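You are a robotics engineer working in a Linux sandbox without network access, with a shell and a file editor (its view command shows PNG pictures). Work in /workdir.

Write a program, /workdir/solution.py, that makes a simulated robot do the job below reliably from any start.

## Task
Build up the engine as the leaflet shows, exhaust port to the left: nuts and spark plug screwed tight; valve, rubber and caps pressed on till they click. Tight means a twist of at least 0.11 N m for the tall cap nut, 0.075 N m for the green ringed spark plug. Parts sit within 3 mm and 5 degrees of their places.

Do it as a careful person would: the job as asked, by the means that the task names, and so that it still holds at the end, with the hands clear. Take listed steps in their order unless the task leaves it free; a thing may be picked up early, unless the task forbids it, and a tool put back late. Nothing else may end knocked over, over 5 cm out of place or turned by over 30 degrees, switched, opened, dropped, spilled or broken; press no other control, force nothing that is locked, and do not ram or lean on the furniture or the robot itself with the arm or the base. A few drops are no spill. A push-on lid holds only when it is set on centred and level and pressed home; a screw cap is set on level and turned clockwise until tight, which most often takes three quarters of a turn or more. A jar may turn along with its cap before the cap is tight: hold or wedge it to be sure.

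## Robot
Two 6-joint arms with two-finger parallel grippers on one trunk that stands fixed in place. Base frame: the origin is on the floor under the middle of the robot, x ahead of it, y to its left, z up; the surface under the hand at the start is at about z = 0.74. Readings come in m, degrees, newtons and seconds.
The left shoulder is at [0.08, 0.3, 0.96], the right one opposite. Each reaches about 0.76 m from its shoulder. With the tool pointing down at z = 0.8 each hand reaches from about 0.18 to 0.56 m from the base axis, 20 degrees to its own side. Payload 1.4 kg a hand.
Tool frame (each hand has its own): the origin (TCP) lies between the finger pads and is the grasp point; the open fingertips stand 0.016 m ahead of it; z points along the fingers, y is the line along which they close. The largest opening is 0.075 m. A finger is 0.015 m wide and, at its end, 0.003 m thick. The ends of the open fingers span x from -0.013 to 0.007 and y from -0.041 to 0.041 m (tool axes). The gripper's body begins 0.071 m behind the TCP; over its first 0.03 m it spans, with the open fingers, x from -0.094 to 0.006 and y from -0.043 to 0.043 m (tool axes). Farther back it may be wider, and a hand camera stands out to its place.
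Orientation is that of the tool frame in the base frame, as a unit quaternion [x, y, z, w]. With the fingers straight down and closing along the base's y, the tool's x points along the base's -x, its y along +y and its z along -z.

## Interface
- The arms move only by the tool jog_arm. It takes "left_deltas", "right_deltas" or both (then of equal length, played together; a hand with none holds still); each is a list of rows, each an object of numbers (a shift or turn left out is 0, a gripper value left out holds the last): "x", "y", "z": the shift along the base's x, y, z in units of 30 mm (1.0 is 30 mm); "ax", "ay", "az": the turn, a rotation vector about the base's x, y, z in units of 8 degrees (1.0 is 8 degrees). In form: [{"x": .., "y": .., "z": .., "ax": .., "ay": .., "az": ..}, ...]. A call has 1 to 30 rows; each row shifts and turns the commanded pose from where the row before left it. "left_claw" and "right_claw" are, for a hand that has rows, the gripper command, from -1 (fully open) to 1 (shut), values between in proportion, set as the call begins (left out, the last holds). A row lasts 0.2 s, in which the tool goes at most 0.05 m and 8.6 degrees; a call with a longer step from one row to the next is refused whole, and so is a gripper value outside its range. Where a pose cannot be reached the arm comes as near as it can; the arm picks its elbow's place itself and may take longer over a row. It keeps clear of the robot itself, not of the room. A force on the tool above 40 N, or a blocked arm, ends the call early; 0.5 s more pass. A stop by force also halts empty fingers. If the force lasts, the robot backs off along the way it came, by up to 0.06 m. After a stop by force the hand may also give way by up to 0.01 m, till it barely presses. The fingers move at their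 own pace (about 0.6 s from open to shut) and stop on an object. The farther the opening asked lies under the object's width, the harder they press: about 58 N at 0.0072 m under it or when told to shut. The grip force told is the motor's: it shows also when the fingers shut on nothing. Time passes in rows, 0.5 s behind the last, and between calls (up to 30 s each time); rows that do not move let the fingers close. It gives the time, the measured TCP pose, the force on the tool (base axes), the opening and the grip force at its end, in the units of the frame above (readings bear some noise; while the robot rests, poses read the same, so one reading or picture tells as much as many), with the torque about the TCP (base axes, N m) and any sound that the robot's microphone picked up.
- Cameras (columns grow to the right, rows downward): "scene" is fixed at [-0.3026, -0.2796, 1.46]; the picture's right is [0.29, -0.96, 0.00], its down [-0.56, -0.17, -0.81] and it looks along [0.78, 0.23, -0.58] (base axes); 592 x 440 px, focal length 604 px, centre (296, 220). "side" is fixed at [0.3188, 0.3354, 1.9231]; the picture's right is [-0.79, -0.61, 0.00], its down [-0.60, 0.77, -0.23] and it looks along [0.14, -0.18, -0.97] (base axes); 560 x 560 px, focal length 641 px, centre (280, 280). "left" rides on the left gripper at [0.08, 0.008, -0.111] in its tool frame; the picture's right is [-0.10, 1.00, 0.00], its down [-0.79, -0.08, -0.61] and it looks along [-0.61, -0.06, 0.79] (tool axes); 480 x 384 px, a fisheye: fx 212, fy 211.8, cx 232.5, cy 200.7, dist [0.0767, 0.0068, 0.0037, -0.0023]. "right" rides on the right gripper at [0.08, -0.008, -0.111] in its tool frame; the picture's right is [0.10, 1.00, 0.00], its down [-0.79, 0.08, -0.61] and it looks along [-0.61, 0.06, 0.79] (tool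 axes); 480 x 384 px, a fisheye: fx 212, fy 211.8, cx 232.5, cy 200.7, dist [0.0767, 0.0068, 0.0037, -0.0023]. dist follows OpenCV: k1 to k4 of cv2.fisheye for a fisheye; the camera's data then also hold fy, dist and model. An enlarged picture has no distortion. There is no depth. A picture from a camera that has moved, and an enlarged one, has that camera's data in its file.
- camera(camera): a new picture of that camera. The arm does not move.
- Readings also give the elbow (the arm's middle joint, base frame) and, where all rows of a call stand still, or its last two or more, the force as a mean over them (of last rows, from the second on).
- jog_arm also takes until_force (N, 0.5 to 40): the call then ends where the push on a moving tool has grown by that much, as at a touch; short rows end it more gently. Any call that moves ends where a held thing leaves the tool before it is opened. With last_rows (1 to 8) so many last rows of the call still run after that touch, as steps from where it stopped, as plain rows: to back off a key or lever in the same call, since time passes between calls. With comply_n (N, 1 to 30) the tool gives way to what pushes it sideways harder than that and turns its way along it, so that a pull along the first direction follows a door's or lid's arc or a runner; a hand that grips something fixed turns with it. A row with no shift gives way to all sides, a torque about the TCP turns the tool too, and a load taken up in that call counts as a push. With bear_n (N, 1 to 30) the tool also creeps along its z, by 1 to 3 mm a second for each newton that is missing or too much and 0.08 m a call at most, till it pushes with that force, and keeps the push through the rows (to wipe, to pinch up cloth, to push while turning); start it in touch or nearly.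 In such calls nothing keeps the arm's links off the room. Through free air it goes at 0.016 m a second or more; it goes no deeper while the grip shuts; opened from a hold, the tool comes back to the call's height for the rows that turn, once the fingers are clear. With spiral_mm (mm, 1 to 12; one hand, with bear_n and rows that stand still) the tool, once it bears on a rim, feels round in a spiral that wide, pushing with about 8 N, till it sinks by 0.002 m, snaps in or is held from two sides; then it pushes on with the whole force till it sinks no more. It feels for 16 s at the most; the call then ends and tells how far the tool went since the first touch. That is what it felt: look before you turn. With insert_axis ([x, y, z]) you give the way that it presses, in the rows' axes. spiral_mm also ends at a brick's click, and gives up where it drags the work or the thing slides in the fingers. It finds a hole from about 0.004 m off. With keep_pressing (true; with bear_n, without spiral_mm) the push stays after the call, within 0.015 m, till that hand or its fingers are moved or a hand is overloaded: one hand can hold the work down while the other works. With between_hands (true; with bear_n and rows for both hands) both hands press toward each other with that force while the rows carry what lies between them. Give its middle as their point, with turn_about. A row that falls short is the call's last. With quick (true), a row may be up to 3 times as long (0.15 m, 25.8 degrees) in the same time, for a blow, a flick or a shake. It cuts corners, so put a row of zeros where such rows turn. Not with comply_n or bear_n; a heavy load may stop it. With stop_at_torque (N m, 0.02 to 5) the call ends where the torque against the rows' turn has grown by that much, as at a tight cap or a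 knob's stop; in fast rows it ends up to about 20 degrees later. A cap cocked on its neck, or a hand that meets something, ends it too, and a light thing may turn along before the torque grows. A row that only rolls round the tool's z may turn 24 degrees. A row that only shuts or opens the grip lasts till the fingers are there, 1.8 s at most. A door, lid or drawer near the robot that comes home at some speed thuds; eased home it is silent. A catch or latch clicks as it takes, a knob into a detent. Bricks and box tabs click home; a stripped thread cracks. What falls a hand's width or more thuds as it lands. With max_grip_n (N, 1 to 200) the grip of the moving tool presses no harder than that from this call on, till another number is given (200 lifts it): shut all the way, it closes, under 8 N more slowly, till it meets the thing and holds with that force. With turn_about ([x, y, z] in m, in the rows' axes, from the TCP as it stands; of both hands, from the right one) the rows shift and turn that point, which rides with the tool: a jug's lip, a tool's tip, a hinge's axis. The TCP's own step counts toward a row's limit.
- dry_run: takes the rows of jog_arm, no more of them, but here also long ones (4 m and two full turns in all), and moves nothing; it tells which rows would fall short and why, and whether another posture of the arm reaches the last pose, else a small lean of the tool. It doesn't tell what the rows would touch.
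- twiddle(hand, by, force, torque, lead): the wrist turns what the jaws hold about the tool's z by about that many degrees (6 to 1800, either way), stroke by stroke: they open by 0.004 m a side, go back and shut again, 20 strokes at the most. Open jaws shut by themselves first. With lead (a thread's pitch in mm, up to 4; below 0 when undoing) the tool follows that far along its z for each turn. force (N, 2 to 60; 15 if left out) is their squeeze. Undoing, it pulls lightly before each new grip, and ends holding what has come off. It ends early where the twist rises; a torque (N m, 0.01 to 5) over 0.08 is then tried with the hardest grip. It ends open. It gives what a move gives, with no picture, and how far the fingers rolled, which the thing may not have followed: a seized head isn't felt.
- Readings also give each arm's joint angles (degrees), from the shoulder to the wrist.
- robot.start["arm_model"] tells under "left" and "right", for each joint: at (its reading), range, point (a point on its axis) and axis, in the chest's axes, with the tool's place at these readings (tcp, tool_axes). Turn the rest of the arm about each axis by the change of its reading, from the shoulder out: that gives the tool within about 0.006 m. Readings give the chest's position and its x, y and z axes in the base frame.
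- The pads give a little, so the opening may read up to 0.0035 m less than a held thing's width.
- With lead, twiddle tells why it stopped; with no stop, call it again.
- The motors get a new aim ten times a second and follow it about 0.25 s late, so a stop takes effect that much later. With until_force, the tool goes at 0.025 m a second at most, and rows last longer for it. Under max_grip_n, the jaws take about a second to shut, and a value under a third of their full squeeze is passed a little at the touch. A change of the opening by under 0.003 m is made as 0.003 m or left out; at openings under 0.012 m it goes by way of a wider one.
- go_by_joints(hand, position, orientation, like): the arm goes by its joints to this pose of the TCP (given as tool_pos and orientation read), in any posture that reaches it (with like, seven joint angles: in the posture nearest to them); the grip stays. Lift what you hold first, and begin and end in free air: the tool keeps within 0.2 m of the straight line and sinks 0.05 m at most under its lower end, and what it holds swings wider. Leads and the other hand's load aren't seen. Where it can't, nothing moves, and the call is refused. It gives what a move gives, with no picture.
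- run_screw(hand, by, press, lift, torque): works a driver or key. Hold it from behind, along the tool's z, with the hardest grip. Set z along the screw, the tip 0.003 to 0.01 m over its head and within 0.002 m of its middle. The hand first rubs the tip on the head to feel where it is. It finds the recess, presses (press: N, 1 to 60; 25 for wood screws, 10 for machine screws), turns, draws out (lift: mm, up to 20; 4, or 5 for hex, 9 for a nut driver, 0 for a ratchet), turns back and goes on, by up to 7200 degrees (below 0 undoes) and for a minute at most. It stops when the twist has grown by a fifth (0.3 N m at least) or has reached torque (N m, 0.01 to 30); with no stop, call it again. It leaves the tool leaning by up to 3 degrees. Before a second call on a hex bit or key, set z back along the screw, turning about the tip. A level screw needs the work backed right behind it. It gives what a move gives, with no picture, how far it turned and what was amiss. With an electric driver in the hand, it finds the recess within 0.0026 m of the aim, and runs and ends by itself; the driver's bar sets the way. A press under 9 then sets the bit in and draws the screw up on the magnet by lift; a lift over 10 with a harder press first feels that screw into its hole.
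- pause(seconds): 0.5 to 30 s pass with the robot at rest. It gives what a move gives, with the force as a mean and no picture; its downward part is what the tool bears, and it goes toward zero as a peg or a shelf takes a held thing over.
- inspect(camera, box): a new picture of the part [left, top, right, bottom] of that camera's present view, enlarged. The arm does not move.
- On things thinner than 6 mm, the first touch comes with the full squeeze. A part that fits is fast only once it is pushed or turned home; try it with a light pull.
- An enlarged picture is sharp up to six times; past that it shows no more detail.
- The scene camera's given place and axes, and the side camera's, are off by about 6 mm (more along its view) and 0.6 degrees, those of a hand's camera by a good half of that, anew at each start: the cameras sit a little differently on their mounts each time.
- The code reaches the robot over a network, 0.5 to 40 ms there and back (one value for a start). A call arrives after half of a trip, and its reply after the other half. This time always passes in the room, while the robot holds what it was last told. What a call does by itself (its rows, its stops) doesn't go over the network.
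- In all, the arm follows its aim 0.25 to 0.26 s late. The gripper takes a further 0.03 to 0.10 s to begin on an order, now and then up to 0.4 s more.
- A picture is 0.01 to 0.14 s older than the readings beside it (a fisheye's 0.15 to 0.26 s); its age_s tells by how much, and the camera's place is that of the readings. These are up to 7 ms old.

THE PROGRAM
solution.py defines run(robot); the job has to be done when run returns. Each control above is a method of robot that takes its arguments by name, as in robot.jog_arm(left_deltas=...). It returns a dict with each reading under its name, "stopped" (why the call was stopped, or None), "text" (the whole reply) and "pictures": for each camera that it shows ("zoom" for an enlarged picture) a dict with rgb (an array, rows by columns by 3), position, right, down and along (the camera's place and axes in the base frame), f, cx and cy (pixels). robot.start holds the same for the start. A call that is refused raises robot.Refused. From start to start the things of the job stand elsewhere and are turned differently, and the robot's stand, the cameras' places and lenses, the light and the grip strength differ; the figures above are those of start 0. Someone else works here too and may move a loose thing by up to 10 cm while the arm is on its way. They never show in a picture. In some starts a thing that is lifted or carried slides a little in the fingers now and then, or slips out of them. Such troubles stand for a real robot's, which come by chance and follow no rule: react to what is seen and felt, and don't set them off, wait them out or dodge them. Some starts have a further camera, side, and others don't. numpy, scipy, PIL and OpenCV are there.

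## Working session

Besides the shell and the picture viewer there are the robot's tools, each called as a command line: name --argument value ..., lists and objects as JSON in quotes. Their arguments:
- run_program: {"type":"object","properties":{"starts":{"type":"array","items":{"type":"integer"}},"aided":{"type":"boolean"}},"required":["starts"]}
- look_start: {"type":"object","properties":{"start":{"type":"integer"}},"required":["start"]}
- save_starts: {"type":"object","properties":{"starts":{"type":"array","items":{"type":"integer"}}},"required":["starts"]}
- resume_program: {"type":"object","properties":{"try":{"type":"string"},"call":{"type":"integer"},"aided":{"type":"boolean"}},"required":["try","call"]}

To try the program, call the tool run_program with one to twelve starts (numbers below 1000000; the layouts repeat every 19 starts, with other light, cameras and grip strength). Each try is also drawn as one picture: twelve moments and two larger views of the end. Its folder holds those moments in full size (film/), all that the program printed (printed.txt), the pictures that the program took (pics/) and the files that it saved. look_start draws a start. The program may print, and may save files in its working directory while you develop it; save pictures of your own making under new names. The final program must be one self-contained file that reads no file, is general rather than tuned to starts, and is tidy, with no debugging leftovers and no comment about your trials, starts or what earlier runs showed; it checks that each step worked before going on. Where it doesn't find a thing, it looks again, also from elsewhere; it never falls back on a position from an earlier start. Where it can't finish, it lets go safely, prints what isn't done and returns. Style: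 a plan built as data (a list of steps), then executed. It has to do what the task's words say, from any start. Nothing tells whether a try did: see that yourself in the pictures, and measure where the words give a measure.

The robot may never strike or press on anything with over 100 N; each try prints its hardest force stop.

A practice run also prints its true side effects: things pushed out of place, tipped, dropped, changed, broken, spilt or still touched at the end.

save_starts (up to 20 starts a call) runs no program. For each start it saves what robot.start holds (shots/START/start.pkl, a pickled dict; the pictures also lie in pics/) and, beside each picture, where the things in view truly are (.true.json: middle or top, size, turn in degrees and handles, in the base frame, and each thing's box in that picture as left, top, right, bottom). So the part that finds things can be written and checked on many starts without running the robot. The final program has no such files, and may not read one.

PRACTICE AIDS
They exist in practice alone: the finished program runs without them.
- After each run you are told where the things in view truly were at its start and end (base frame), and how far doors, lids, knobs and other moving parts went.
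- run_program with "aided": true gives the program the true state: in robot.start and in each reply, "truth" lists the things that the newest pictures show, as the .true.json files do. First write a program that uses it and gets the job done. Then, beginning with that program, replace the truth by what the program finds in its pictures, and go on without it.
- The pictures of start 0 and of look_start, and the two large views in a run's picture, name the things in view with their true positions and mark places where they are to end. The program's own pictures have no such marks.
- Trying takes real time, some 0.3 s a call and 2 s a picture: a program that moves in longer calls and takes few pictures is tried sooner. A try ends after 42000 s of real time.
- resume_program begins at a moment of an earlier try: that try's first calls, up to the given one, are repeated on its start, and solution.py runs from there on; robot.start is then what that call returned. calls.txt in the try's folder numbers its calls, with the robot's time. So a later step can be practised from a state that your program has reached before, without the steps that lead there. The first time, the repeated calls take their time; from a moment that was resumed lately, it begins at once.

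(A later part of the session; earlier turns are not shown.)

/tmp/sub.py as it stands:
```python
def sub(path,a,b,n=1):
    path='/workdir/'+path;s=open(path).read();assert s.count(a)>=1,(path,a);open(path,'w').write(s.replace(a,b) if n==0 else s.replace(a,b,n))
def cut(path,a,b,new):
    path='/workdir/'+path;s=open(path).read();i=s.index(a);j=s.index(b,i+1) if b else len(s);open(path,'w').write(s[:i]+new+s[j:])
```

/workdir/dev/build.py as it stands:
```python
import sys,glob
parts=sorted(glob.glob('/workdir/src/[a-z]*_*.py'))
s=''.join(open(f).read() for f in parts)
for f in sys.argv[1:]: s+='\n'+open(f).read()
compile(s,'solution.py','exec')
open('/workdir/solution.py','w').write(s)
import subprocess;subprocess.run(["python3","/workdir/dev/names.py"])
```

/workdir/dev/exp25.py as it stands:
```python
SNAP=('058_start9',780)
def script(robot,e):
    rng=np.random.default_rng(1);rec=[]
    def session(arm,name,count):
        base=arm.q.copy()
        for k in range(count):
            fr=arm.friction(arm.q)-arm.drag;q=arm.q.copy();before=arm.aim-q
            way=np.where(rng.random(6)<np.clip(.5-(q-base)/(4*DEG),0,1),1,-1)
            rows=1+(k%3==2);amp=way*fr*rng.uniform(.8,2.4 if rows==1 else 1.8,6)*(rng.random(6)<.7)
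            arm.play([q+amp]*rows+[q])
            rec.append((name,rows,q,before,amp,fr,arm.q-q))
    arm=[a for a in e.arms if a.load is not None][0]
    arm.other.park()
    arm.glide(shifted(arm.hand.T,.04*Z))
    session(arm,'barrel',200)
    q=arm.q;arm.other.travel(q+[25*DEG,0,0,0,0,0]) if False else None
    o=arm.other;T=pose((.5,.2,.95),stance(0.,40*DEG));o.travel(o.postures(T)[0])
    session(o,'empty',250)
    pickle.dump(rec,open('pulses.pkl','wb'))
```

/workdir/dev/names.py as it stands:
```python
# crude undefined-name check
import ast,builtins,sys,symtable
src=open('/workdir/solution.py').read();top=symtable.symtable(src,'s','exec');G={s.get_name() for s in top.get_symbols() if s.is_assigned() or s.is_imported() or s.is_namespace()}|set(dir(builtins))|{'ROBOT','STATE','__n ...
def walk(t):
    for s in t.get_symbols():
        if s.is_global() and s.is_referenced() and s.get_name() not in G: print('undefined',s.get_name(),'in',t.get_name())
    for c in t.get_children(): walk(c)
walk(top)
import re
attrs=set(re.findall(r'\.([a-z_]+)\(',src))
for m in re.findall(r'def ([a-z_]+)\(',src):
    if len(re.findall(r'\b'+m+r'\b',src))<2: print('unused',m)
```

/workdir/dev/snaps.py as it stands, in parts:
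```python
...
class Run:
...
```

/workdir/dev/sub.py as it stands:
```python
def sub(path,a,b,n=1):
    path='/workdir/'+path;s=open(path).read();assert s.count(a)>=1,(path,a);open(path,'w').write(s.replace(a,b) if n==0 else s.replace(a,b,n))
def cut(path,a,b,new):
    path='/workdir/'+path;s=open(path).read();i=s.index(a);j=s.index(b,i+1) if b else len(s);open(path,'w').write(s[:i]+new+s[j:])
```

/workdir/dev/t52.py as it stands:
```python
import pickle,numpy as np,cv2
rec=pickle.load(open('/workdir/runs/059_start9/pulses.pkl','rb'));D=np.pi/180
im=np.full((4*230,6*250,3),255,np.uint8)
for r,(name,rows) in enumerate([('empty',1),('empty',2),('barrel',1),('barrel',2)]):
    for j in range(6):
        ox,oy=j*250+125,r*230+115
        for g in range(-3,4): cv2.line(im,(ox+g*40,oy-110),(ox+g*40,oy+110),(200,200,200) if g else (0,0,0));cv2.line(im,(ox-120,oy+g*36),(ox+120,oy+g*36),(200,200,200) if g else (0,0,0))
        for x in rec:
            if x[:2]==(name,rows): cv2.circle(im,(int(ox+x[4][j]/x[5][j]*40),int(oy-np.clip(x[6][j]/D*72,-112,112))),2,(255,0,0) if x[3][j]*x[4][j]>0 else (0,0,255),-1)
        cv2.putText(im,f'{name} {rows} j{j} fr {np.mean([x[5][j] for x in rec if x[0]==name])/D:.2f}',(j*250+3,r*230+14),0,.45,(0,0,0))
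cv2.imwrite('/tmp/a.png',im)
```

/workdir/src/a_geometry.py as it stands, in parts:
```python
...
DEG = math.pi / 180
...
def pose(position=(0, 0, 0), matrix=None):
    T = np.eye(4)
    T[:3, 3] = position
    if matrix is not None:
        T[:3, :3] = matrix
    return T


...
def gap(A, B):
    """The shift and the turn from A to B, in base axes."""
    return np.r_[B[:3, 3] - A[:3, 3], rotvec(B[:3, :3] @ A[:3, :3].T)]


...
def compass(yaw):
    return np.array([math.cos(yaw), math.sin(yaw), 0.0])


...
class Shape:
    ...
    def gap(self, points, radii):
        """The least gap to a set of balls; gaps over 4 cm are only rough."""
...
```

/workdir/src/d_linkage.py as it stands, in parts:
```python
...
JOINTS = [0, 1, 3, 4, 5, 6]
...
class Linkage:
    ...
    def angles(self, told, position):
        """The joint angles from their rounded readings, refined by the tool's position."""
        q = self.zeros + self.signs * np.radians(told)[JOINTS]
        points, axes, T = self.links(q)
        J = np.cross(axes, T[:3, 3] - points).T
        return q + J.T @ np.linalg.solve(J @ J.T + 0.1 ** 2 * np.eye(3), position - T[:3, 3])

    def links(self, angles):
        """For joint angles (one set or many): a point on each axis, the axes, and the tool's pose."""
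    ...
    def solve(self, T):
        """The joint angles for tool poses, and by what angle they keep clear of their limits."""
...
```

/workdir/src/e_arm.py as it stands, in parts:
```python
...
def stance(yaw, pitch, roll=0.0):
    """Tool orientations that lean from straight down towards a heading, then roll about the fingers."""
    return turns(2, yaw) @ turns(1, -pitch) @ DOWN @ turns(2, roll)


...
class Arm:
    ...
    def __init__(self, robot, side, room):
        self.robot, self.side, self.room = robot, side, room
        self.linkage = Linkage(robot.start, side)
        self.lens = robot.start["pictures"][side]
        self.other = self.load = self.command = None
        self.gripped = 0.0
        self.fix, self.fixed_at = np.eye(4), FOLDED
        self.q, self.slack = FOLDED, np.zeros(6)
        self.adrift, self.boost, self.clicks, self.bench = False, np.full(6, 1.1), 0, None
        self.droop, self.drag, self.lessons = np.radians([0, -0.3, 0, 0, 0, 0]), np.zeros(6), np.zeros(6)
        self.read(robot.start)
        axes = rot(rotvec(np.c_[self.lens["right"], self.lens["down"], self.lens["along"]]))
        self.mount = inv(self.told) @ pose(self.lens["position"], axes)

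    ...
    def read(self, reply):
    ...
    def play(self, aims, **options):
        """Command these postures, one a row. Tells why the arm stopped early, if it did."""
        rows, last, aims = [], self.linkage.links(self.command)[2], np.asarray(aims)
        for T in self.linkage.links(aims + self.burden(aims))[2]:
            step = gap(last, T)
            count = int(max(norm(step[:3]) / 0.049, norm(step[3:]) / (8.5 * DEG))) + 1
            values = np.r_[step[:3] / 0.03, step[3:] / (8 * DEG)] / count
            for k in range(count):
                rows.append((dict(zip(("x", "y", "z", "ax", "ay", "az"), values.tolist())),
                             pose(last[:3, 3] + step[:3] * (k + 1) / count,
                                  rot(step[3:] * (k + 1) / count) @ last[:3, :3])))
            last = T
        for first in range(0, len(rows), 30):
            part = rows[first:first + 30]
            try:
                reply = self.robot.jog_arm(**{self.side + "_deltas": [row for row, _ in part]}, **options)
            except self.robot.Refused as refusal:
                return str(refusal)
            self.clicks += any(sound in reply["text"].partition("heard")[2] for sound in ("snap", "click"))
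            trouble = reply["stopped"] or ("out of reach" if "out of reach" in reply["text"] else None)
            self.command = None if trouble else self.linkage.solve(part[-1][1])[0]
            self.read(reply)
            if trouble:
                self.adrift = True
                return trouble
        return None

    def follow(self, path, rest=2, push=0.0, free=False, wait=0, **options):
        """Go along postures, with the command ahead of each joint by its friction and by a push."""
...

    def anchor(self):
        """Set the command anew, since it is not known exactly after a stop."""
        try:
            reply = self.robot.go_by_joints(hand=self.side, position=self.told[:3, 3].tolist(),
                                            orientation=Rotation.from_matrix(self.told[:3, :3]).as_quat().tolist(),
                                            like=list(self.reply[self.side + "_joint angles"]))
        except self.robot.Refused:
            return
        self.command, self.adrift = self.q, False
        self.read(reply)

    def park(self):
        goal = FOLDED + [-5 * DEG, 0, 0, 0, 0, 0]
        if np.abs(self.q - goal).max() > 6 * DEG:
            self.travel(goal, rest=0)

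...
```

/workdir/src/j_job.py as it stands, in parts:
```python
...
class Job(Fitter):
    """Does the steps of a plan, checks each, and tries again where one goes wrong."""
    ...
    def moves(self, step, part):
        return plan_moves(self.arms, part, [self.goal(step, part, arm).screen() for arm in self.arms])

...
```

run_program --starts '[9,0]'

```text
start 9: the program ran to its end; ended at 120 s after 44 calls; force stops 0; side effects: none; picture: runs/060_start9/film.png
truly, at the start (base frame, m): base gasket middle [0.32, 0.125, 0.755], turned -105.0 degrees; copper head gasket middle [0.351, 0.241, 0.755], turned -105.0 degrees; finned barrel middle [0.511, 0.103, 0.777], turned 93.0 degrees; cylinder head middle [0.511, 0.3, 0.756], turned -16.0 degrees; hollow dowel middle [0.662, 0.052, 0.748], turned -68.0 degrees; hollow dowel middle [0.408, -0.37, 0.748], turned -119.0 degrees; thick washer middle [0.308, -0.025, 0.756], turned -90.0 degrees; thick washer middle [0.308, -0.075, 0.756], turned -90.0 degrees; thick washer middle [0.308, -0.125, 0.756], turned -90.0 degrees; thick washer middle [0.308, -0.175, 0.756], turned -90.0 degrees; tall cap nut middle [0.392, -0.057, 0.752], turned 65.0 degrees; tall cap nut middle [0.405, -0.104, 0.747], turned -170.0 degrees; tall cap nut middle [0.35, -0.125, 0.761], turned -90.0 degrees; tall cap nut middle [0.293, -0.274, 0.747], turned -171.0 degrees; green ringed spark plug middle [0.586, -0.253, 0.75], turned -114.0 degrees; plug cap middle [0.474, -0.322, 0.75], turned -133.0 degrees
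truly, at the end (base frame, m): base gasket middle [0.32, 0.125, 0.755], turned -105.0 degrees; copper head gasket middle [0.351, 0.241, 0.755], turned -105.0 degrees; finned barrel middle [0.511, 0.103, 0.777], turned 93.0 degrees; cylinder head middle [0.511, 0.3, 0.756], turned -16.0 degrees; hollow dowel middle [0.662, 0.052, 0.748], turned -68.0 degrees; hollow dowel middle [0.408, -0.37, 0.748], turned -119.0 degrees; thick washer middle [0.308, -0.025, 0.756], turned -90.0 degrees; thick washer middle [0.308, -0.075, 0.756], turned -90.0 degrees; thick washer middle [0.308, -0.125, 0.756], turned -90.0 degrees; thick washer middle [0.308, -0.175, 0.756], turned -90.0 degrees; tall cap nut middle [0.392, -0.057, 0.752], turned 65.0 degrees; tall cap nut middle [0.405, -0.104, 0.747], turned -170.0 degrees; tall cap nut middle [0.35, -0.125, 0.761], turned -90.0 degrees; tall cap nut middle [0.293, -0.274, 0.747], turned -171.0 degrees; green ringed spark plug middle [0.586, -0.253, 0.75], turned -114.0 degrees; plug cap middle [0.474, -0.322, 0.75], turned -133.0 degrees
59. 14. 62.] centre [ 0.07 -2.71  6.2  -2.54  0.17  0.21] half [0.29 1.35 1.64 1.32 1.07 0.7 ]
right [-32. 119.  33.] centre [ 0.    0.04  0.13  0.12  0.   -0.  ] half [0.38 0.71 1.33 1.45 1.06 0.85]

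start 0: the program ran to its end; ended at 118 s after 44 calls; force stops 0; side effects: none; picture: runs/060_start0/film.png
truly, at the start (base frame, m): base gasket middle [0.546, 0.226, 0.755], turned -135.0 degrees; copper head gasket middle [0.631, 0.312, 0.755], turned -135.0 degrees; finned barrel middle [0.677, 0.128, 0.777], turned -108.0 degrees; cylinder head middle [0.797, 0.244, 0.756], turned -70.0 degrees; hollow dowel middle [0.549, 0.329, 0.748], turned 131.0 degrees; hollow dowel middle [0.577, -0.137, 0.748], turned -74.0 degrees; thick washer middle [0.412, 0.118, 0.756], turned -135.0 degrees; thick washer middle [0.377, 0.083, 0.756], turned -135.0 degrees; thick washer middle [0.342, 0.047, 0.756], turned -135.0 degrees; thick washer middle [0.306, 0.012, 0.756], turned -135.0 degrees; tall cap nut middle [0.446, 0.052, 0.754], turned 167.0 degrees; tall cap nut middle [0.337, 0.097, 0.747], turned -22.0 degrees; tall cap nut middle [0.412, 0.011, 0.754], turned 81.0 degrees; tall cap nut middle [0.253, -0.034, 0.752], turned -47.0 degrees; green ringed spark plug middle [0.323, -0.139, 0.757], turned -135.0 degrees; plug cap middle [0.477, -0.206, 0.75], turned 31.0 degrees
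truly, at the end (base frame, m): base gasket middle [0.546, 0.226, 0.755], turned -135.0 degrees; copper head gasket middle [0.631, 0.312, 0.755], turned -135.0 degrees; finned barrel middle [0.677, 0.128, 0.777], turned -108.0 degrees; cylinder head middle [0.797, 0.244, 0.756], turned -70.0 degrees; hollow dowel middle [0.549, 0.329, 0.748], turned 131.0 degrees; hollow dowel middle [0.577, -0.137, 0.748], turned -74.0 degrees; thick washer middle [0.412, 0.118, 0.756], turned -135.0 degrees; thick washer middle [0.377, 0.083, 0.756], turned -135.0 degrees; thick washer middle [0.342, 0.047, 0.756], turned -135.0 degrees; thick washer middle [0.306, 0.012, 0.756], turned -135.0 degrees; tall cap nut middle [0.446, 0.052, 0.754], turned 167.0 degrees; tall cap nut middle [0.337, 0.097, 0.747], turned -22.0 degrees; tall cap nut middle [0.412, 0.011, 0.754], turned 81.0 degrees; tall cap nut middle [0.253, -0.034, 0.752], turned -47.0 degrees; green ringed spark plug middle [0.323, -0.139, 0.757], turned -135.0 degrees; plug cap middle [0.477, -0.206, 0.75], turned 31.0 degrees
59. 14. 62.] centre [ 0.01 -2.14  3.47 -1.86  0.12  0.04] half [0.46 0.96 0.16 1.11 1.25 0.75]
right [-32. 119.  33.] centre [-0.04  0.08  0.27 -0.01 -0.03  0.1 ] half [0.54 0.84 1.36 1.5  1.1  0.9 ]
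```

```bash
cd /workdir/runs; for d in $(ls -d 06*); do echo $d; cat $d/log.txt | sed 's/  */ /g'; done
```

```text
060_start0
left [ 1. 94. 45.] centre [0.06 0.26 0.04 0.14 0.21 0.15] half [0.43 1.2 1.2 1.13 1.04 0.95]
left [59. 14. 62.] centre [ 0.07 -1.95 3.86 -2.15 0.06 -0.14] half [0.5 1.29 0.5 0.82 1.45 0.95]
left [-32. 119. 33.] centre [-0.06 0.21 -0.04 0.34 -0.08 -0. ] half [0.45 0.61 1.24 1.25 1.1 0.9 ]
anchored
left [ 1. 94. 45.] centre [-0.02 0.2 0.2 -0.02 0.13 0.09] half [0.56 1.33 1.35 1.36 1.25 1. ]
left [59. 14. 62.] centre [-0.09 -3.14 6.48 -3.68 -0.08 0.01] half [0.41 1.3 1.7 1.15 1.31 0.9 ]
left [-32. 119. 33.] centre [-0.4 0.15 0.07 -0.04 -0.29 -0.05] half [0.42 0.69 1.22 1.35 1.19 0.85]
anchored
left [ 1. 94. 45.] centre [0.07 0.19 0.2 0.02 0.06 0.1 ] half [0.6 1.2 1.27 1.23 1.4 1.1 ]
left [59. 14. 62.] centre [ 0.04 -1.67 2.61 -1.53 0.01 -0.04] half [0.41 0.82 1.14 0.9 1.21 0.95]
left [-32. 119. 33.] centre [-0.06 0.18 0.18 -0.04 -0.08 0.2 ] half [0.52 0.62 1.08 1.06 1.32 1. ]
right [ 1. 94. 45.] centre [ 0.06 0.19 0.33 -0.05 0.09 0.05] half [0.54 1.21 1.17 1.12 1.25 0.95]
right [59. 14. 62.] centre [-0.08 -2.9 4.26 -2.61 -0.12 -0.01] half [0.38 1.58 2.01 1.6 0.91 0.9 ]
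right [-32. 119. 33.] centre [-0.09 0.02 0.41 -0.12 -0.13 -0. ] half [0.41 0.79 1.25 1.25 0.99 0.8 ]
anchored
right [ 1. 94. 45.] centre [ 0.06 0.38 -0.05 0.13 0.07 0.1 ] half [0.58 1.3 1.15 1.2 1.16 0.7 ]
right [59. 14. 62.] centre [ 0.03 -2.6 3.96 -2.67 0.1 -0.12] half [0.35 1.66 1.91 1.49 1.1 0.9 ]
right [-32. 119. 33.] centre [-0.02 -0.04 0.5 -0.17 -0.07 -0.15] half [0.52 0.85 1.41 1.44 1.14 0.95]
anchored
right [ 1. 94. 45.] centre [ 0.04 0.49 -0.2 0.24 -0.02 -0. ] half [0.55 1.38 1.27 1.26 1.27 0.79]
right [59. 14. 62.] centre [ 0.01 -2.14 3.47 -1.86 0.12 0.04] half [0.46 0.96 0.16 1.11 1.25 0.75]
right [-32. 119. 33.] centre [-0.04 0.08 0.27 -0.01 -0.03 0.1 ] half [0.54 0.84 1.36 1.5 1.1 0.9 ]
060_start9
left [ 1. 94. 45.] centre [ 0.01 0.26 0.18 -0.02 0.03 -0.14] half [0.63 1.22 1.41 1.67 1.06 0.65]
left [60. 14. 62.] centre [-0.11 -3.18 4.69 -3.23 -0.12 -0.04] half [0.42 0.74 1.53 0.75 0.86 0.65]
left [-32. 119. 33.] centre [-0.25 0.12 0.09 0.06 -0.26 -0.15] half [0.64 0.66 1.27 1.68 1.21 0.85]
anchored
left [ 1. 94. 45.] centre [-0.13 0.12 0.34 0.08 -0.11 -0.2 ] half [0.56 1.23 1.28 1.59 1.1 0.7 ]
left [60. 14. 62.] centre [ 0.05 -2.36 4.21 -2.36 0.11 -0.13] half [0.46 1.5 1.26 1.28 1.1 0.85]
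left [-32. 119. 33.] centre [-0.16 0.24 0.04 0.25 -0.16 -0.15] half [0.57 0.56 1.08 1.51 1.09 0.75]
anchored
left [ 1. 94. 45.] centre [-0.15 0.08 0.26 -0.01 -0.34 -0.04] half [0.54 1.3 1.32 1.52 0.9 0.75]
left [60. 14. 62.] centre [-0.17 -3.16 5.96 -3.42 -0.43 -0.13] half [0.45 0.77 0. 0.78 0.95 0.65]
left [-32. 119. 33.] centre [-0.1 0.07 0.12 0.05 -0.11 -0.05] half [0.58 0.7 1.19 1.51 0.96 0.65]
right [ 1. 94. 45.] centre [-0.06 0.13 0.28 -0.03 -0.16 -0.27] half [0.47 1.22 1.29 1.28 1.16 0.7 ]
right [59. 14. 62.] centre [ 0.01 -3.14 6.37 -3.28 0.17 0.06] half [0.29 1.19 0.4 0.86 1.05 0.65]
right [-32. 119. 33.] centre [ 0.03 0.1 0.07 0.21 0.07 -0.06] half [0.37 0.7 1.19 1.21 0.89 0.7 ]
anchored
right [ 1. 94. 45.] centre [ 0.14 0.33 0.16 -0.09 0.17 0.19] half [0.46 1.43 1.39 1.32 1.09 0.75]
right [59. 14. 62.] centre [ 0.06 -3.23 6.24 -3.05 0.07 0.16] half [0.23 1.26 0.81 1.17 0.86 0.65]
right [-32. 119. 33.] centre [ 0.08 0.12 0.26 -0.06 0.11 -0.11] half [0.46 0.72 1.23 1.3 1.07 0.75]
anchored
right [ 1. 94. 45.] centre [-0. 0.15 0.3 -0.08 -0.07 0.13] half [0.46 1.25 1.29 1.21 1.25 0.9 ]
right [59. 14. 62.] centre [ 0.07 -2.71 6.2 -2.54 0.17 0.21] half [0.29 1.35 1.64 1.32 1.07 0.7 ]
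right [-32. 119. 33.] centre [ 0. 0.04 0.13 0.12 0. -0. ] half [0.38 0.71 1.33 1.45 1.06 0.85]
```

```bash
cd /workdir; grep -c reach runs/060_start9/replies.txt; grep reach runs/060_start9/replies.txt | head -2 | cut -c1-250; cat > /tmp/m.py <<'E'
import pickle,numpy as np,sys,collections
np.set_printoptions(precision=2,suppress=True,linewidth=170)
D=np.pi/180
for run in sys.argv[1:]:
  f=open(f'/workdir/runs/{run}/moves.pkl','rb');R=[]
  while 1:
    try:R.append(pickle.load(f))
    except EOFError:break
  G=collections.defaultdict(list)
  for tag,side,path,q,aim,w,load,ft in R:
    if len(path)>1: G[side,load if load in('barrel','head') else 'light'].append((path[-1]-path[0],q-path[-1]))
  for k,v in sorted(G.items()):
    way,err=np.array(v).transpose(1,0,2)/D
    print(run[:3],k,len(v),*['j%d +%.2f(%.2f) -%.2f(%.2f)'%(j,np.median(err[way[:,j]>.4,j]),np.std(err[way[:,j]>.4,j]),np.median(err[way[:,j]<-.4,j]),np.std(err[way[:,j]<-.4,j])) for j in (1,2,3)])
E
python3 /tmp/m.py 056_start9 058_start9 2>/dev/null
```

```text
0
056 ('left', 'barrel') 30 j1 +-0.62(0.55) -0.72(0.17) j2 +-0.16(0.33) -0.08(0.51) j3 +-0.19(0.45) -0.30(0.55)
056 ('left', 'light') 85 j1 +0.08(0.41) --0.19(0.47) j2 +-0.02(0.53) --0.09(0.75) j3 +-0.09(0.94) -0.29(0.64)
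056 ('right', 'barrel') 102 j1 +-1.01(1.10) -0.36(0.83) j2 +0.21(1.16) -0.39(2.26) j3 +-1.03(2.39) --0.78(1.83)
056 ('right', 'light') 146 j1 +0.00(0.45) -0.08(0.48) j2 +-0.08(0.96) --0.07(0.79) j3 +0.12(0.99) -0.15(0.89)
058 ('left', 'barrel') 4 j1 +-0.04(0.00) --0.18(0.16) j2 +-0.11(0.39) --0.85(0.00) j3 +-0.21(0.00) -1.98(0.70)
058 ('left', 'head') 4 j1 +-0.41(0.00) --0.03(0.00) j2 +0.29(0.28) -0.53(0.34) j3 +-0.69(0.00) --0.29(0.31)
058 ('left', 'light') 71 j1 +-0.09(0.28) --0.01(0.25) j2 +0.07(0.32) -0.08(0.35) j3 +-0.21(0.30) -0.19(0.59)
058 ('right', 'barrel') 11 j1 +nan(nan) -0.58(0.12) j2 +-0.74(0.23) --2.25(0.00) j3 +0.65(0.28) -0.12(0.87)
058 ('right', 'light') 119 j1 +-0.21(0.52) -0.10(0.42) j2 +-0.02(0.64) --0.23(0.98) j3 +0.18(0.64) -0.01(0.53)
```

```bash
cd /workdir/dev; sed -n '/def links/,/def weight/p' ../src/d_linkage.py; cat > t54.py <<'E'
exec(open('snaps.py').read())
R=Run('058');e,a,k=R.load(R.snaps[0])
for arm in e.arms:
    L=arm.linkage;print(arm.side,np.round(L.bars*1000,2),L.tip*1000,L.foot*1000)
    rows=[]
    for n,(kind,r) in R.replies.items():
        if kind!='jog_arm': continue
        J=np.radians(r[arm.side+'_joint angles']);q=L.zeros+L.signs*J[JOINTS]
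        told=pose(r[arm.side+"_tool_pos"],Rotation.from_quat(r[arm.side+"_orientation"]).as_matrix())
        g=gap(L.links(q)[2],told);q2=L.angles(r[arm.side+'_joint angles'],told[:3,3])
        rows.append(np.r_[q[2]/DEG,g[:3]*1000,g[3:]/DEG,(L.solve(told)[0]-q2)/DEG,J[2]/DEG])
    rows=np.array(rows)
    for lo,hi in((20,55),(55,70),(70,90),(90,110),(110,150)):
        m=rows[(rows[:,0]>lo)&(rows[:,0]<hi)]
        if len(m): print(lo,len(m),m.mean(0)[1:],m.std(0)[[1,2,3,9,13]])
E
python3 t54.py | sed 's/  */ /g'
```

```text
    def links(self, angles):
        """For joint angles (one set or many): a point on each axis, the axes, and the tool's pose."""
        pitch = np.cumsum(angles[..., 1:4], -1)
        flat = self.bars[0] + np.cumsum(self.bars[1:] * np.exp(1j * pitch), -1)
        flat = np.concatenate([0 * flat[..., :1], 0 * flat[..., :1] + self.bars[0], flat, flat[..., -1:]], -1)
        plane = turns(2, angles[..., 0])
        points = self.foot + flat.imag[..., None] * plane[..., None, :, 0] + flat.real[..., None] * Z
        fork = plane @ turns(1, pitch[..., 2] - math.pi)
        T = np.zeros(angles.shape[:-1] + (4, 4))
        T[..., :3, :3] = fork @ turns(0, math.pi / 2 - angles[..., 4]) @ DOWN @ turns(2, angles[..., 5])
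        T[..., :3, 3], T[..., 3, 3] = points[..., 5, :] + T[..., :3, :3] @ self.tip, 1
        across = plane[..., 1]
        return points, np.stack([plane[..., 2], across, across, across, -fork[..., 0], T[..., :3, 2]], -2), T

    def solve(self, T):
        """The joint angles for tool poses, and by what angle they keep clear of their limits."""
        wrist = T[..., :3, 3] - T[..., :3, :3] @ self.tip - self.foot
        swivel = np.arctan2(wrist[..., 1], wrist[..., 0])
        R = turns(2, -swivel) @ T[..., :3, :3]
        pitch = np.arctan2(-R[..., 0, 2], -R[..., 2, 2]) + math.pi
        rest = wrist[..., 2] + 1j * np.hypot(wrist[..., 0], wrist[..., 1]) - self.bars[0]
        rest = rest - self.bars[3] * np.exp(1j * pitch)
        upper, fore = np.abs(self.bars[1:3])
        cosine = (np.abs(rest) ** 2 - upper ** 2 - fore ** 2) / (2 * upper * fore)
        bend = np.arccos(np.clip(cosine, -1, 1))
        elbow = bend - np.angle(self.bars[2] / self.bars[1])
        shoulder = np.angle(rest / (self.bars[1] + self.bars[2] * np.exp(1j * elbow)))
        angles = np.stack([swivel, shoulder, elbow, wrap(pitch - shoulder - elbow),
                           np.arccos(np.clip(R[..., 1, 2], -1, 1)), np.arctan2(R[..., 1, 0], R[..., 1, 1])], -1)
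        room = np.minimum(angles - self.limits[:, 0], self.limits[:, 1] - angles).min(-1)
        spare = upper + fore - np.abs(rest)
        return angles, np.minimum(room, (spare - 4.5 * MM) * DEG / (1.3 * MM))

    def weight(self, angles):
left [ 40.9 +20.j 263.95 -0.02j 245.05-60.j 73.96 -0.j ] [ 44.04 -0.05 166.29] [ 59.9 300.2 919.2]
20 17 [ 0.16 -0.32 -0.04 -0.04 -0.01 0. 0. 0.05 -0.1 0.07 0. -0.01 0. ] [0.18 0.34 0.42 0.15 0. ]
55 28 [ 0.16 -0.12 -0.16 0. -0.01 0.02 -0. 0.03 -0.06 0.04 -0.01 -0.01 0. ] [0.22 0.27 0.29 0.14 0. ]
70 21 [ 0.01 -0.18 -0.1 0.01 0.03 -0.03 -0. 0.02 -0.04 0.03 -0.01 0.01 0. ] [0.26 0.2 0.31 0.09 0. ]
90 29 [ 0.12 -0.17 -0.12 0.02 0.01 0.01 -0.01 0.01 -0.03 0.04 -0.02 -0. 0. ] [0.27 0.23 0.34 0.06 0. ]
110 259 [ 0.09 -0.17 -0.09 -0. 0.01 -0. -0.04 0. -0. 0. -0.05 -0.04 0. ] [0.18 0.2 0.29 0.04 0. ]
right [ 40.9 +20.j 263.95 -0.01j 245.01-60.04j 73.97 -0.03j] [ 44.01 0. 166.37] [ 59.9 -299.8 919.2]
20 26 [ 0.12 -0.18 -0.08 0. -0. 0.02 -0.01 -0.01 0.04 -0.03 -0.02 -0.06 0. ] [0.2 0.22 0.3 0.19 0. ]
55 20 [ 0.07 -0.32 -0.15 -0.01 0.01 0. -0.01 -0.02 0.04 -0.04 -0.03 -0.03 0. ] [0.21 0.29 0.27 0.11 0. ]
70 88 [ 0.1 -0.2 -0.05 -0.01 -0. -0.01 -0. 0.01 -0.02 0.02 -0.01 -0.01 0. ] [0.23 0.25 0.31 0.1 0. ]
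90 38 [ 0.12 -0.22 -0. -0. -0.01 -0.02 -0. -0. 0.01 -0.01 -0.01 -0.01 0. ] [0.17 0.24 0.3 0.07 0. ]
110 192 [ 0.03 -0.22 -0.11 0.01 0. 0. -0.06 -0.01 0.02 -0.02 -0.08 -0.06 0. ] [0.21 0.2 0.26 0.05 0. ]
```

```bash
cd /workdir/dev; cat > exp27.py <<'E'
SNAP=('058_start9',780)
def script(robot,e):
    if e is None: e=Job(robot)
    def probe(arm,tag):
        T=arm.linkage.links(arm.command)[2];out=[];sg=1 if arm.side=='left' else -1
        for yaw,el in((0,0),(50*sg,0),(0,45)):
            d=np.r_[compass(yaw*DEG)[:2]*math.cos(el*DEG),math.sin(el*DEG)];R=stance(yaw*DEG,(60+el)*DEG)
            L=arm.linkage;sh=L.foot+compass(yaw*DEG)*.02+Z*.041
            def at_(r): return pose(sh+d*r+R[:,2]*.074+R@L.tip,R)
            def short(r):
                g=gap(T,at_(r));row=dict(zip(("x","y","z","ax","ay","az"),np.r_[g[:3]/.03,g[3:]/(8*DEG)].tolist()))
                t=robot.dry_run(**{arm.side+'_deltas':[row]})['text'];return t
            lo,hi=.49,.54
            if not out: print(short(lo)[:200]);print(short(hi)[:200])
            ok=short(lo)
            for _ in range(8):
                m=(lo+hi)/2
                if 'short by' in short(m): hi=m
                else: lo=m
            out.append(lo*1000)
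        print(tag,arm.side,np.array(out))
    for arm in e.arms:
        probe(arm,'tracked');arm.anchor();probe(arm,'anchored')
        if arm.load is None: arm.park()
E
python3 build.py harness.py exp27.py >/dev/null
```

```text
(no output)
```

resume_program --try "058_start9" --call 780

```text
start 9: the program ran to its end; ended at 824 s after 119 calls; force stops 0; side effects: engine barrel is still touched; engine barrel does not stay where it was left; picture: runs/061_start9/film.png
truly, at the start (base frame, m): base gasket middle [0.32, 0.125, 0.755], turned -105.0 degrees; copper head gasket middle [0.351, 0.241, 0.755], turned -105.0 degrees; finned barrel middle [0.511, 0.103, 0.777], turned 93.0 degrees; cylinder head middle [0.511, 0.3, 0.756], turned -16.0 degrees; hollow dowel middle [0.662, 0.052, 0.748], turned -68.0 degrees; hollow dowel middle [0.408, -0.37, 0.748], turned -119.0 degrees; thick washer middle [0.308, -0.025, 0.756], turned -90.0 degrees; thick washer middle [0.308, -0.075, 0.756], turned -90.0 degrees; thick washer middle [0.308, -0.125, 0.756], turned -90.0 degrees; thick washer middle [0.308, -0.175, 0.756], turned -90.0 degrees; tall cap nut middle [0.392, -0.057, 0.752], turned 65.0 degrees; tall cap nut middle [0.405, -0.104, 0.747], turned -170.0 degrees; tall cap nut middle [0.35, -0.125, 0.761], turned -90.0 degrees; tall cap nut middle [0.293, -0.274, 0.747], turned -171.0 degrees; green ringed spark plug middle [0.586, -0.253, 0.75], turned -114.0 degrees; plug cap middle [0.474, -0.322, 0.75], turned -133.0 degrees
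truly, at the end (base frame, m): base gasket middle [0.489, -0.091, 0.833], turned -90.0 degrees; copper head gasket middle [0.351, 0.241, 0.755], turned -105.0 degrees; finned barrel middle [0.482, -0.081, 0.985], turned -89.0 degrees; cylinder head middle [0.511, 0.3, 0.756], turned -16.0 degrees; hollow dowel middle [0.461, -0.061, 0.835], turned -123.0 degrees; hollow dowel middle [0.519, -0.119, 0.835], turned -36.0 degrees; thick washer middle [0.308, -0.025, 0.756], turned -90.0 degrees; thick washer middle [0.308, -0.075, 0.756], turned -90.0 degrees; thick washer middle [0.308, -0.125, 0.756], turned -90.0 degrees; thick washer middle [0.308, -0.175, 0.756], turned -90.0 degrees; tall cap nut middle [0.392, -0.057, 0.752], turned 65.0 degrees; tall cap nut middle [0.405, -0.104, 0.747], turned -170.0 degrees; tall cap nut middle [0.35, -0.125, 0.761], turned -90.0 degrees; tall cap nut middle [0.293, -0.274, 0.747], turned -171.0 degrees; green ringed spark plug middle [0.586, -0.253, 0.75], turned -114.0 degrees; plug cap middle [0.474, -0.322, 0.75], turned -133.0 degrees
right hand would fall short: row 1 (row 1: the arm is stretched; short by 0.042 m and 2.0 degrees; no clear posture reaches the last pose from here)
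anchored right [518.52 520.47 518.71]
```

```bash
cd /workdir/runs; cat 061*/log.txt | cut -c1-220| awk '!s[$0]++'
```

```text
every row is in reach
left hand would fall short: row 1 (row 1: the arm is stretched; short by 0.025 m and 6.0 degrees; no clear posture reaches the last pose from here)
tracked left [517.34 517.54 516.95]
left hand would fall short: row 1 (row 1: the arm is stretched; short by 0.023 m and 6.0 degrees; no clear posture reaches the last pose from here)
anchored left [518.71 518.52 517.54]
right hand would fall short: row 1 (row 1: the arm is stretched; short by 0.047 m and 1.0 degrees; no clear posture reaches the last pose from here)
tracked right [515.98 520.08 515.98]
right hand would fall short: row 1 (row 1: the arm is stretched; short by 0.042 m and 2.0 degrees; no clear posture reaches the last pose from here)
anchored right [518.52 520.47 518.71]
```

```bash
cd /workdir/dev; cat > /tmp/p.py <<'E'
from sub import *
cut('src/e_arm.py','    def anchor(self):','    def park(','''    def anchor(self):
        """Set the command anew: the rows only add to it, and it is not known exactly at the start or after a stop."""
        T = self.linkage.links(self.command)[2]
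        try:
            reply = self.robot.go_by_joints(hand=self.side, position=T[:3, 3].tolist(),
                                            orientation=Rotation.from_matrix(T[:3, :3]).as_quat().tolist(),
                                            like=list(self.reply[self.side + "_joint angles"]))
        except self.robot.Refused:
            return
        self.adrift = False
        self.read(reply)

''')
sub('src/e_arm.py','''                self.adrift = True
                return trouble''','''                self.adrift = self.other.adrift = True
                return trouble''')
sub('src/e_arm.py','self.adrift, self.boost, self.clicks, self.bench = False,','self.adrift, self.boost, self.clicks, self.bench = True,')
sub('dev/exp25.py','    arm.other.park()\n','    arm.other.park();arm.anchor();arm.other.anchor();arm.droop=np.radians([0,-.25,-.15,0,0,0]);arm.other.droop=arm.droop.copy()\n')
sub('dev/exp25.py',"            rec.append(","            if abs(arm.q-base).max()>8*DEG: arm.follow(np.linspace(arm.q,base,5));continue\n            rec.append(")
E
python3 /tmp/p.py; python3 build.py harness.py exp25.py >/dev/null
```

```text
(no output)
```

resume_program --try "058_start9" --call 780

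```text
start 9: the program ran to its end; ended at 1299 s after 455 calls; force stops 0; side effects: engine barrel is still touched; picture: runs/062_start9/film.png
truly, at the start (base frame, m): base gasket middle [0.32, 0.125, 0.755], turned -105.0 degrees; copper head gasket middle [0.351, 0.241, 0.755], turned -105.0 degrees; finned barrel middle [0.511, 0.103, 0.777], turned 93.0 degrees; cylinder head middle [0.511, 0.3, 0.756], turned -16.0 degrees; hollow dowel middle [0.662, 0.052, 0.748], turned -68.0 degrees; hollow dowel middle [0.408, -0.37, 0.748], turned -119.0 degrees; thick washer middle [0.308, -0.025, 0.756], turned -90.0 degrees; thick washer middle [0.308, -0.075, 0.756], turned -90.0 degrees; thick washer middle [0.308, -0.125, 0.756], turned -90.0 degrees; thick washer middle [0.308, -0.175, 0.756], turned -90.0 degrees; tall cap nut middle [0.392, -0.057, 0.752], turned 65.0 degrees; tall cap nut middle [0.405, -0.104, 0.747], turned -170.0 degrees; tall cap nut middle [0.35, -0.125, 0.761], turned -90.0 degrees; tall cap nut middle [0.293, -0.274, 0.747], turned -171.0 degrees; green ringed spark plug middle [0.586, -0.253, 0.75], turned -114.0 degrees; plug cap middle [0.474, -0.322, 0.75], turned -133.0 degrees
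truly, at the end (base frame, m): base gasket middle [0.489, -0.091, 0.833], turned -90.0 degrees; copper head gasket middle [0.351, 0.241, 0.755], turned -105.0 degrees; finned barrel middle [0.491, -0.063, 1.045], turned -87.0 degrees; cylinder head middle [0.511, 0.3, 0.756], turned -16.0 degrees; hollow dowel middle [0.461, -0.061, 0.835], turned -123.0 degrees; hollow dowel middle [0.519, -0.119, 0.835], turned -36.0 degrees; thick washer middle [0.308, -0.025, 0.756], turned -90.0 degrees; thick washer middle [0.308, -0.075, 0.756], turned -90.0 degrees; thick washer middle [0.308, -0.125, 0.756], turned -90.0 degrees; thick washer middle [0.308, -0.175, 0.756], turned -90.0 degrees; tall cap nut middle [0.392, -0.057, 0.752], turned 65.0 degrees; tall cap nut middle [0.405, -0.104, 0.747], turned -170.0 degrees; tall cap nut middle [0.35, -0.125, 0.761], turned -90.0 degrees; tall cap nut middle [0.293, -0.274, 0.747], turned -171.0 degrees; green ringed spark plug middle [0.586, -0.253, 0.75], turned -114.0 degrees; plug cap middle [0.474, -0.322, 0.75], turned -133.0 degrees
```

```bash
cd /workdir/dev; sed -i 's/059_start9/062_start9/' t52.py; python3 t52.py; grep -c "stopped=[^N]\|reach" ../runs/062_start9/replies.txt
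```

```text
0
```

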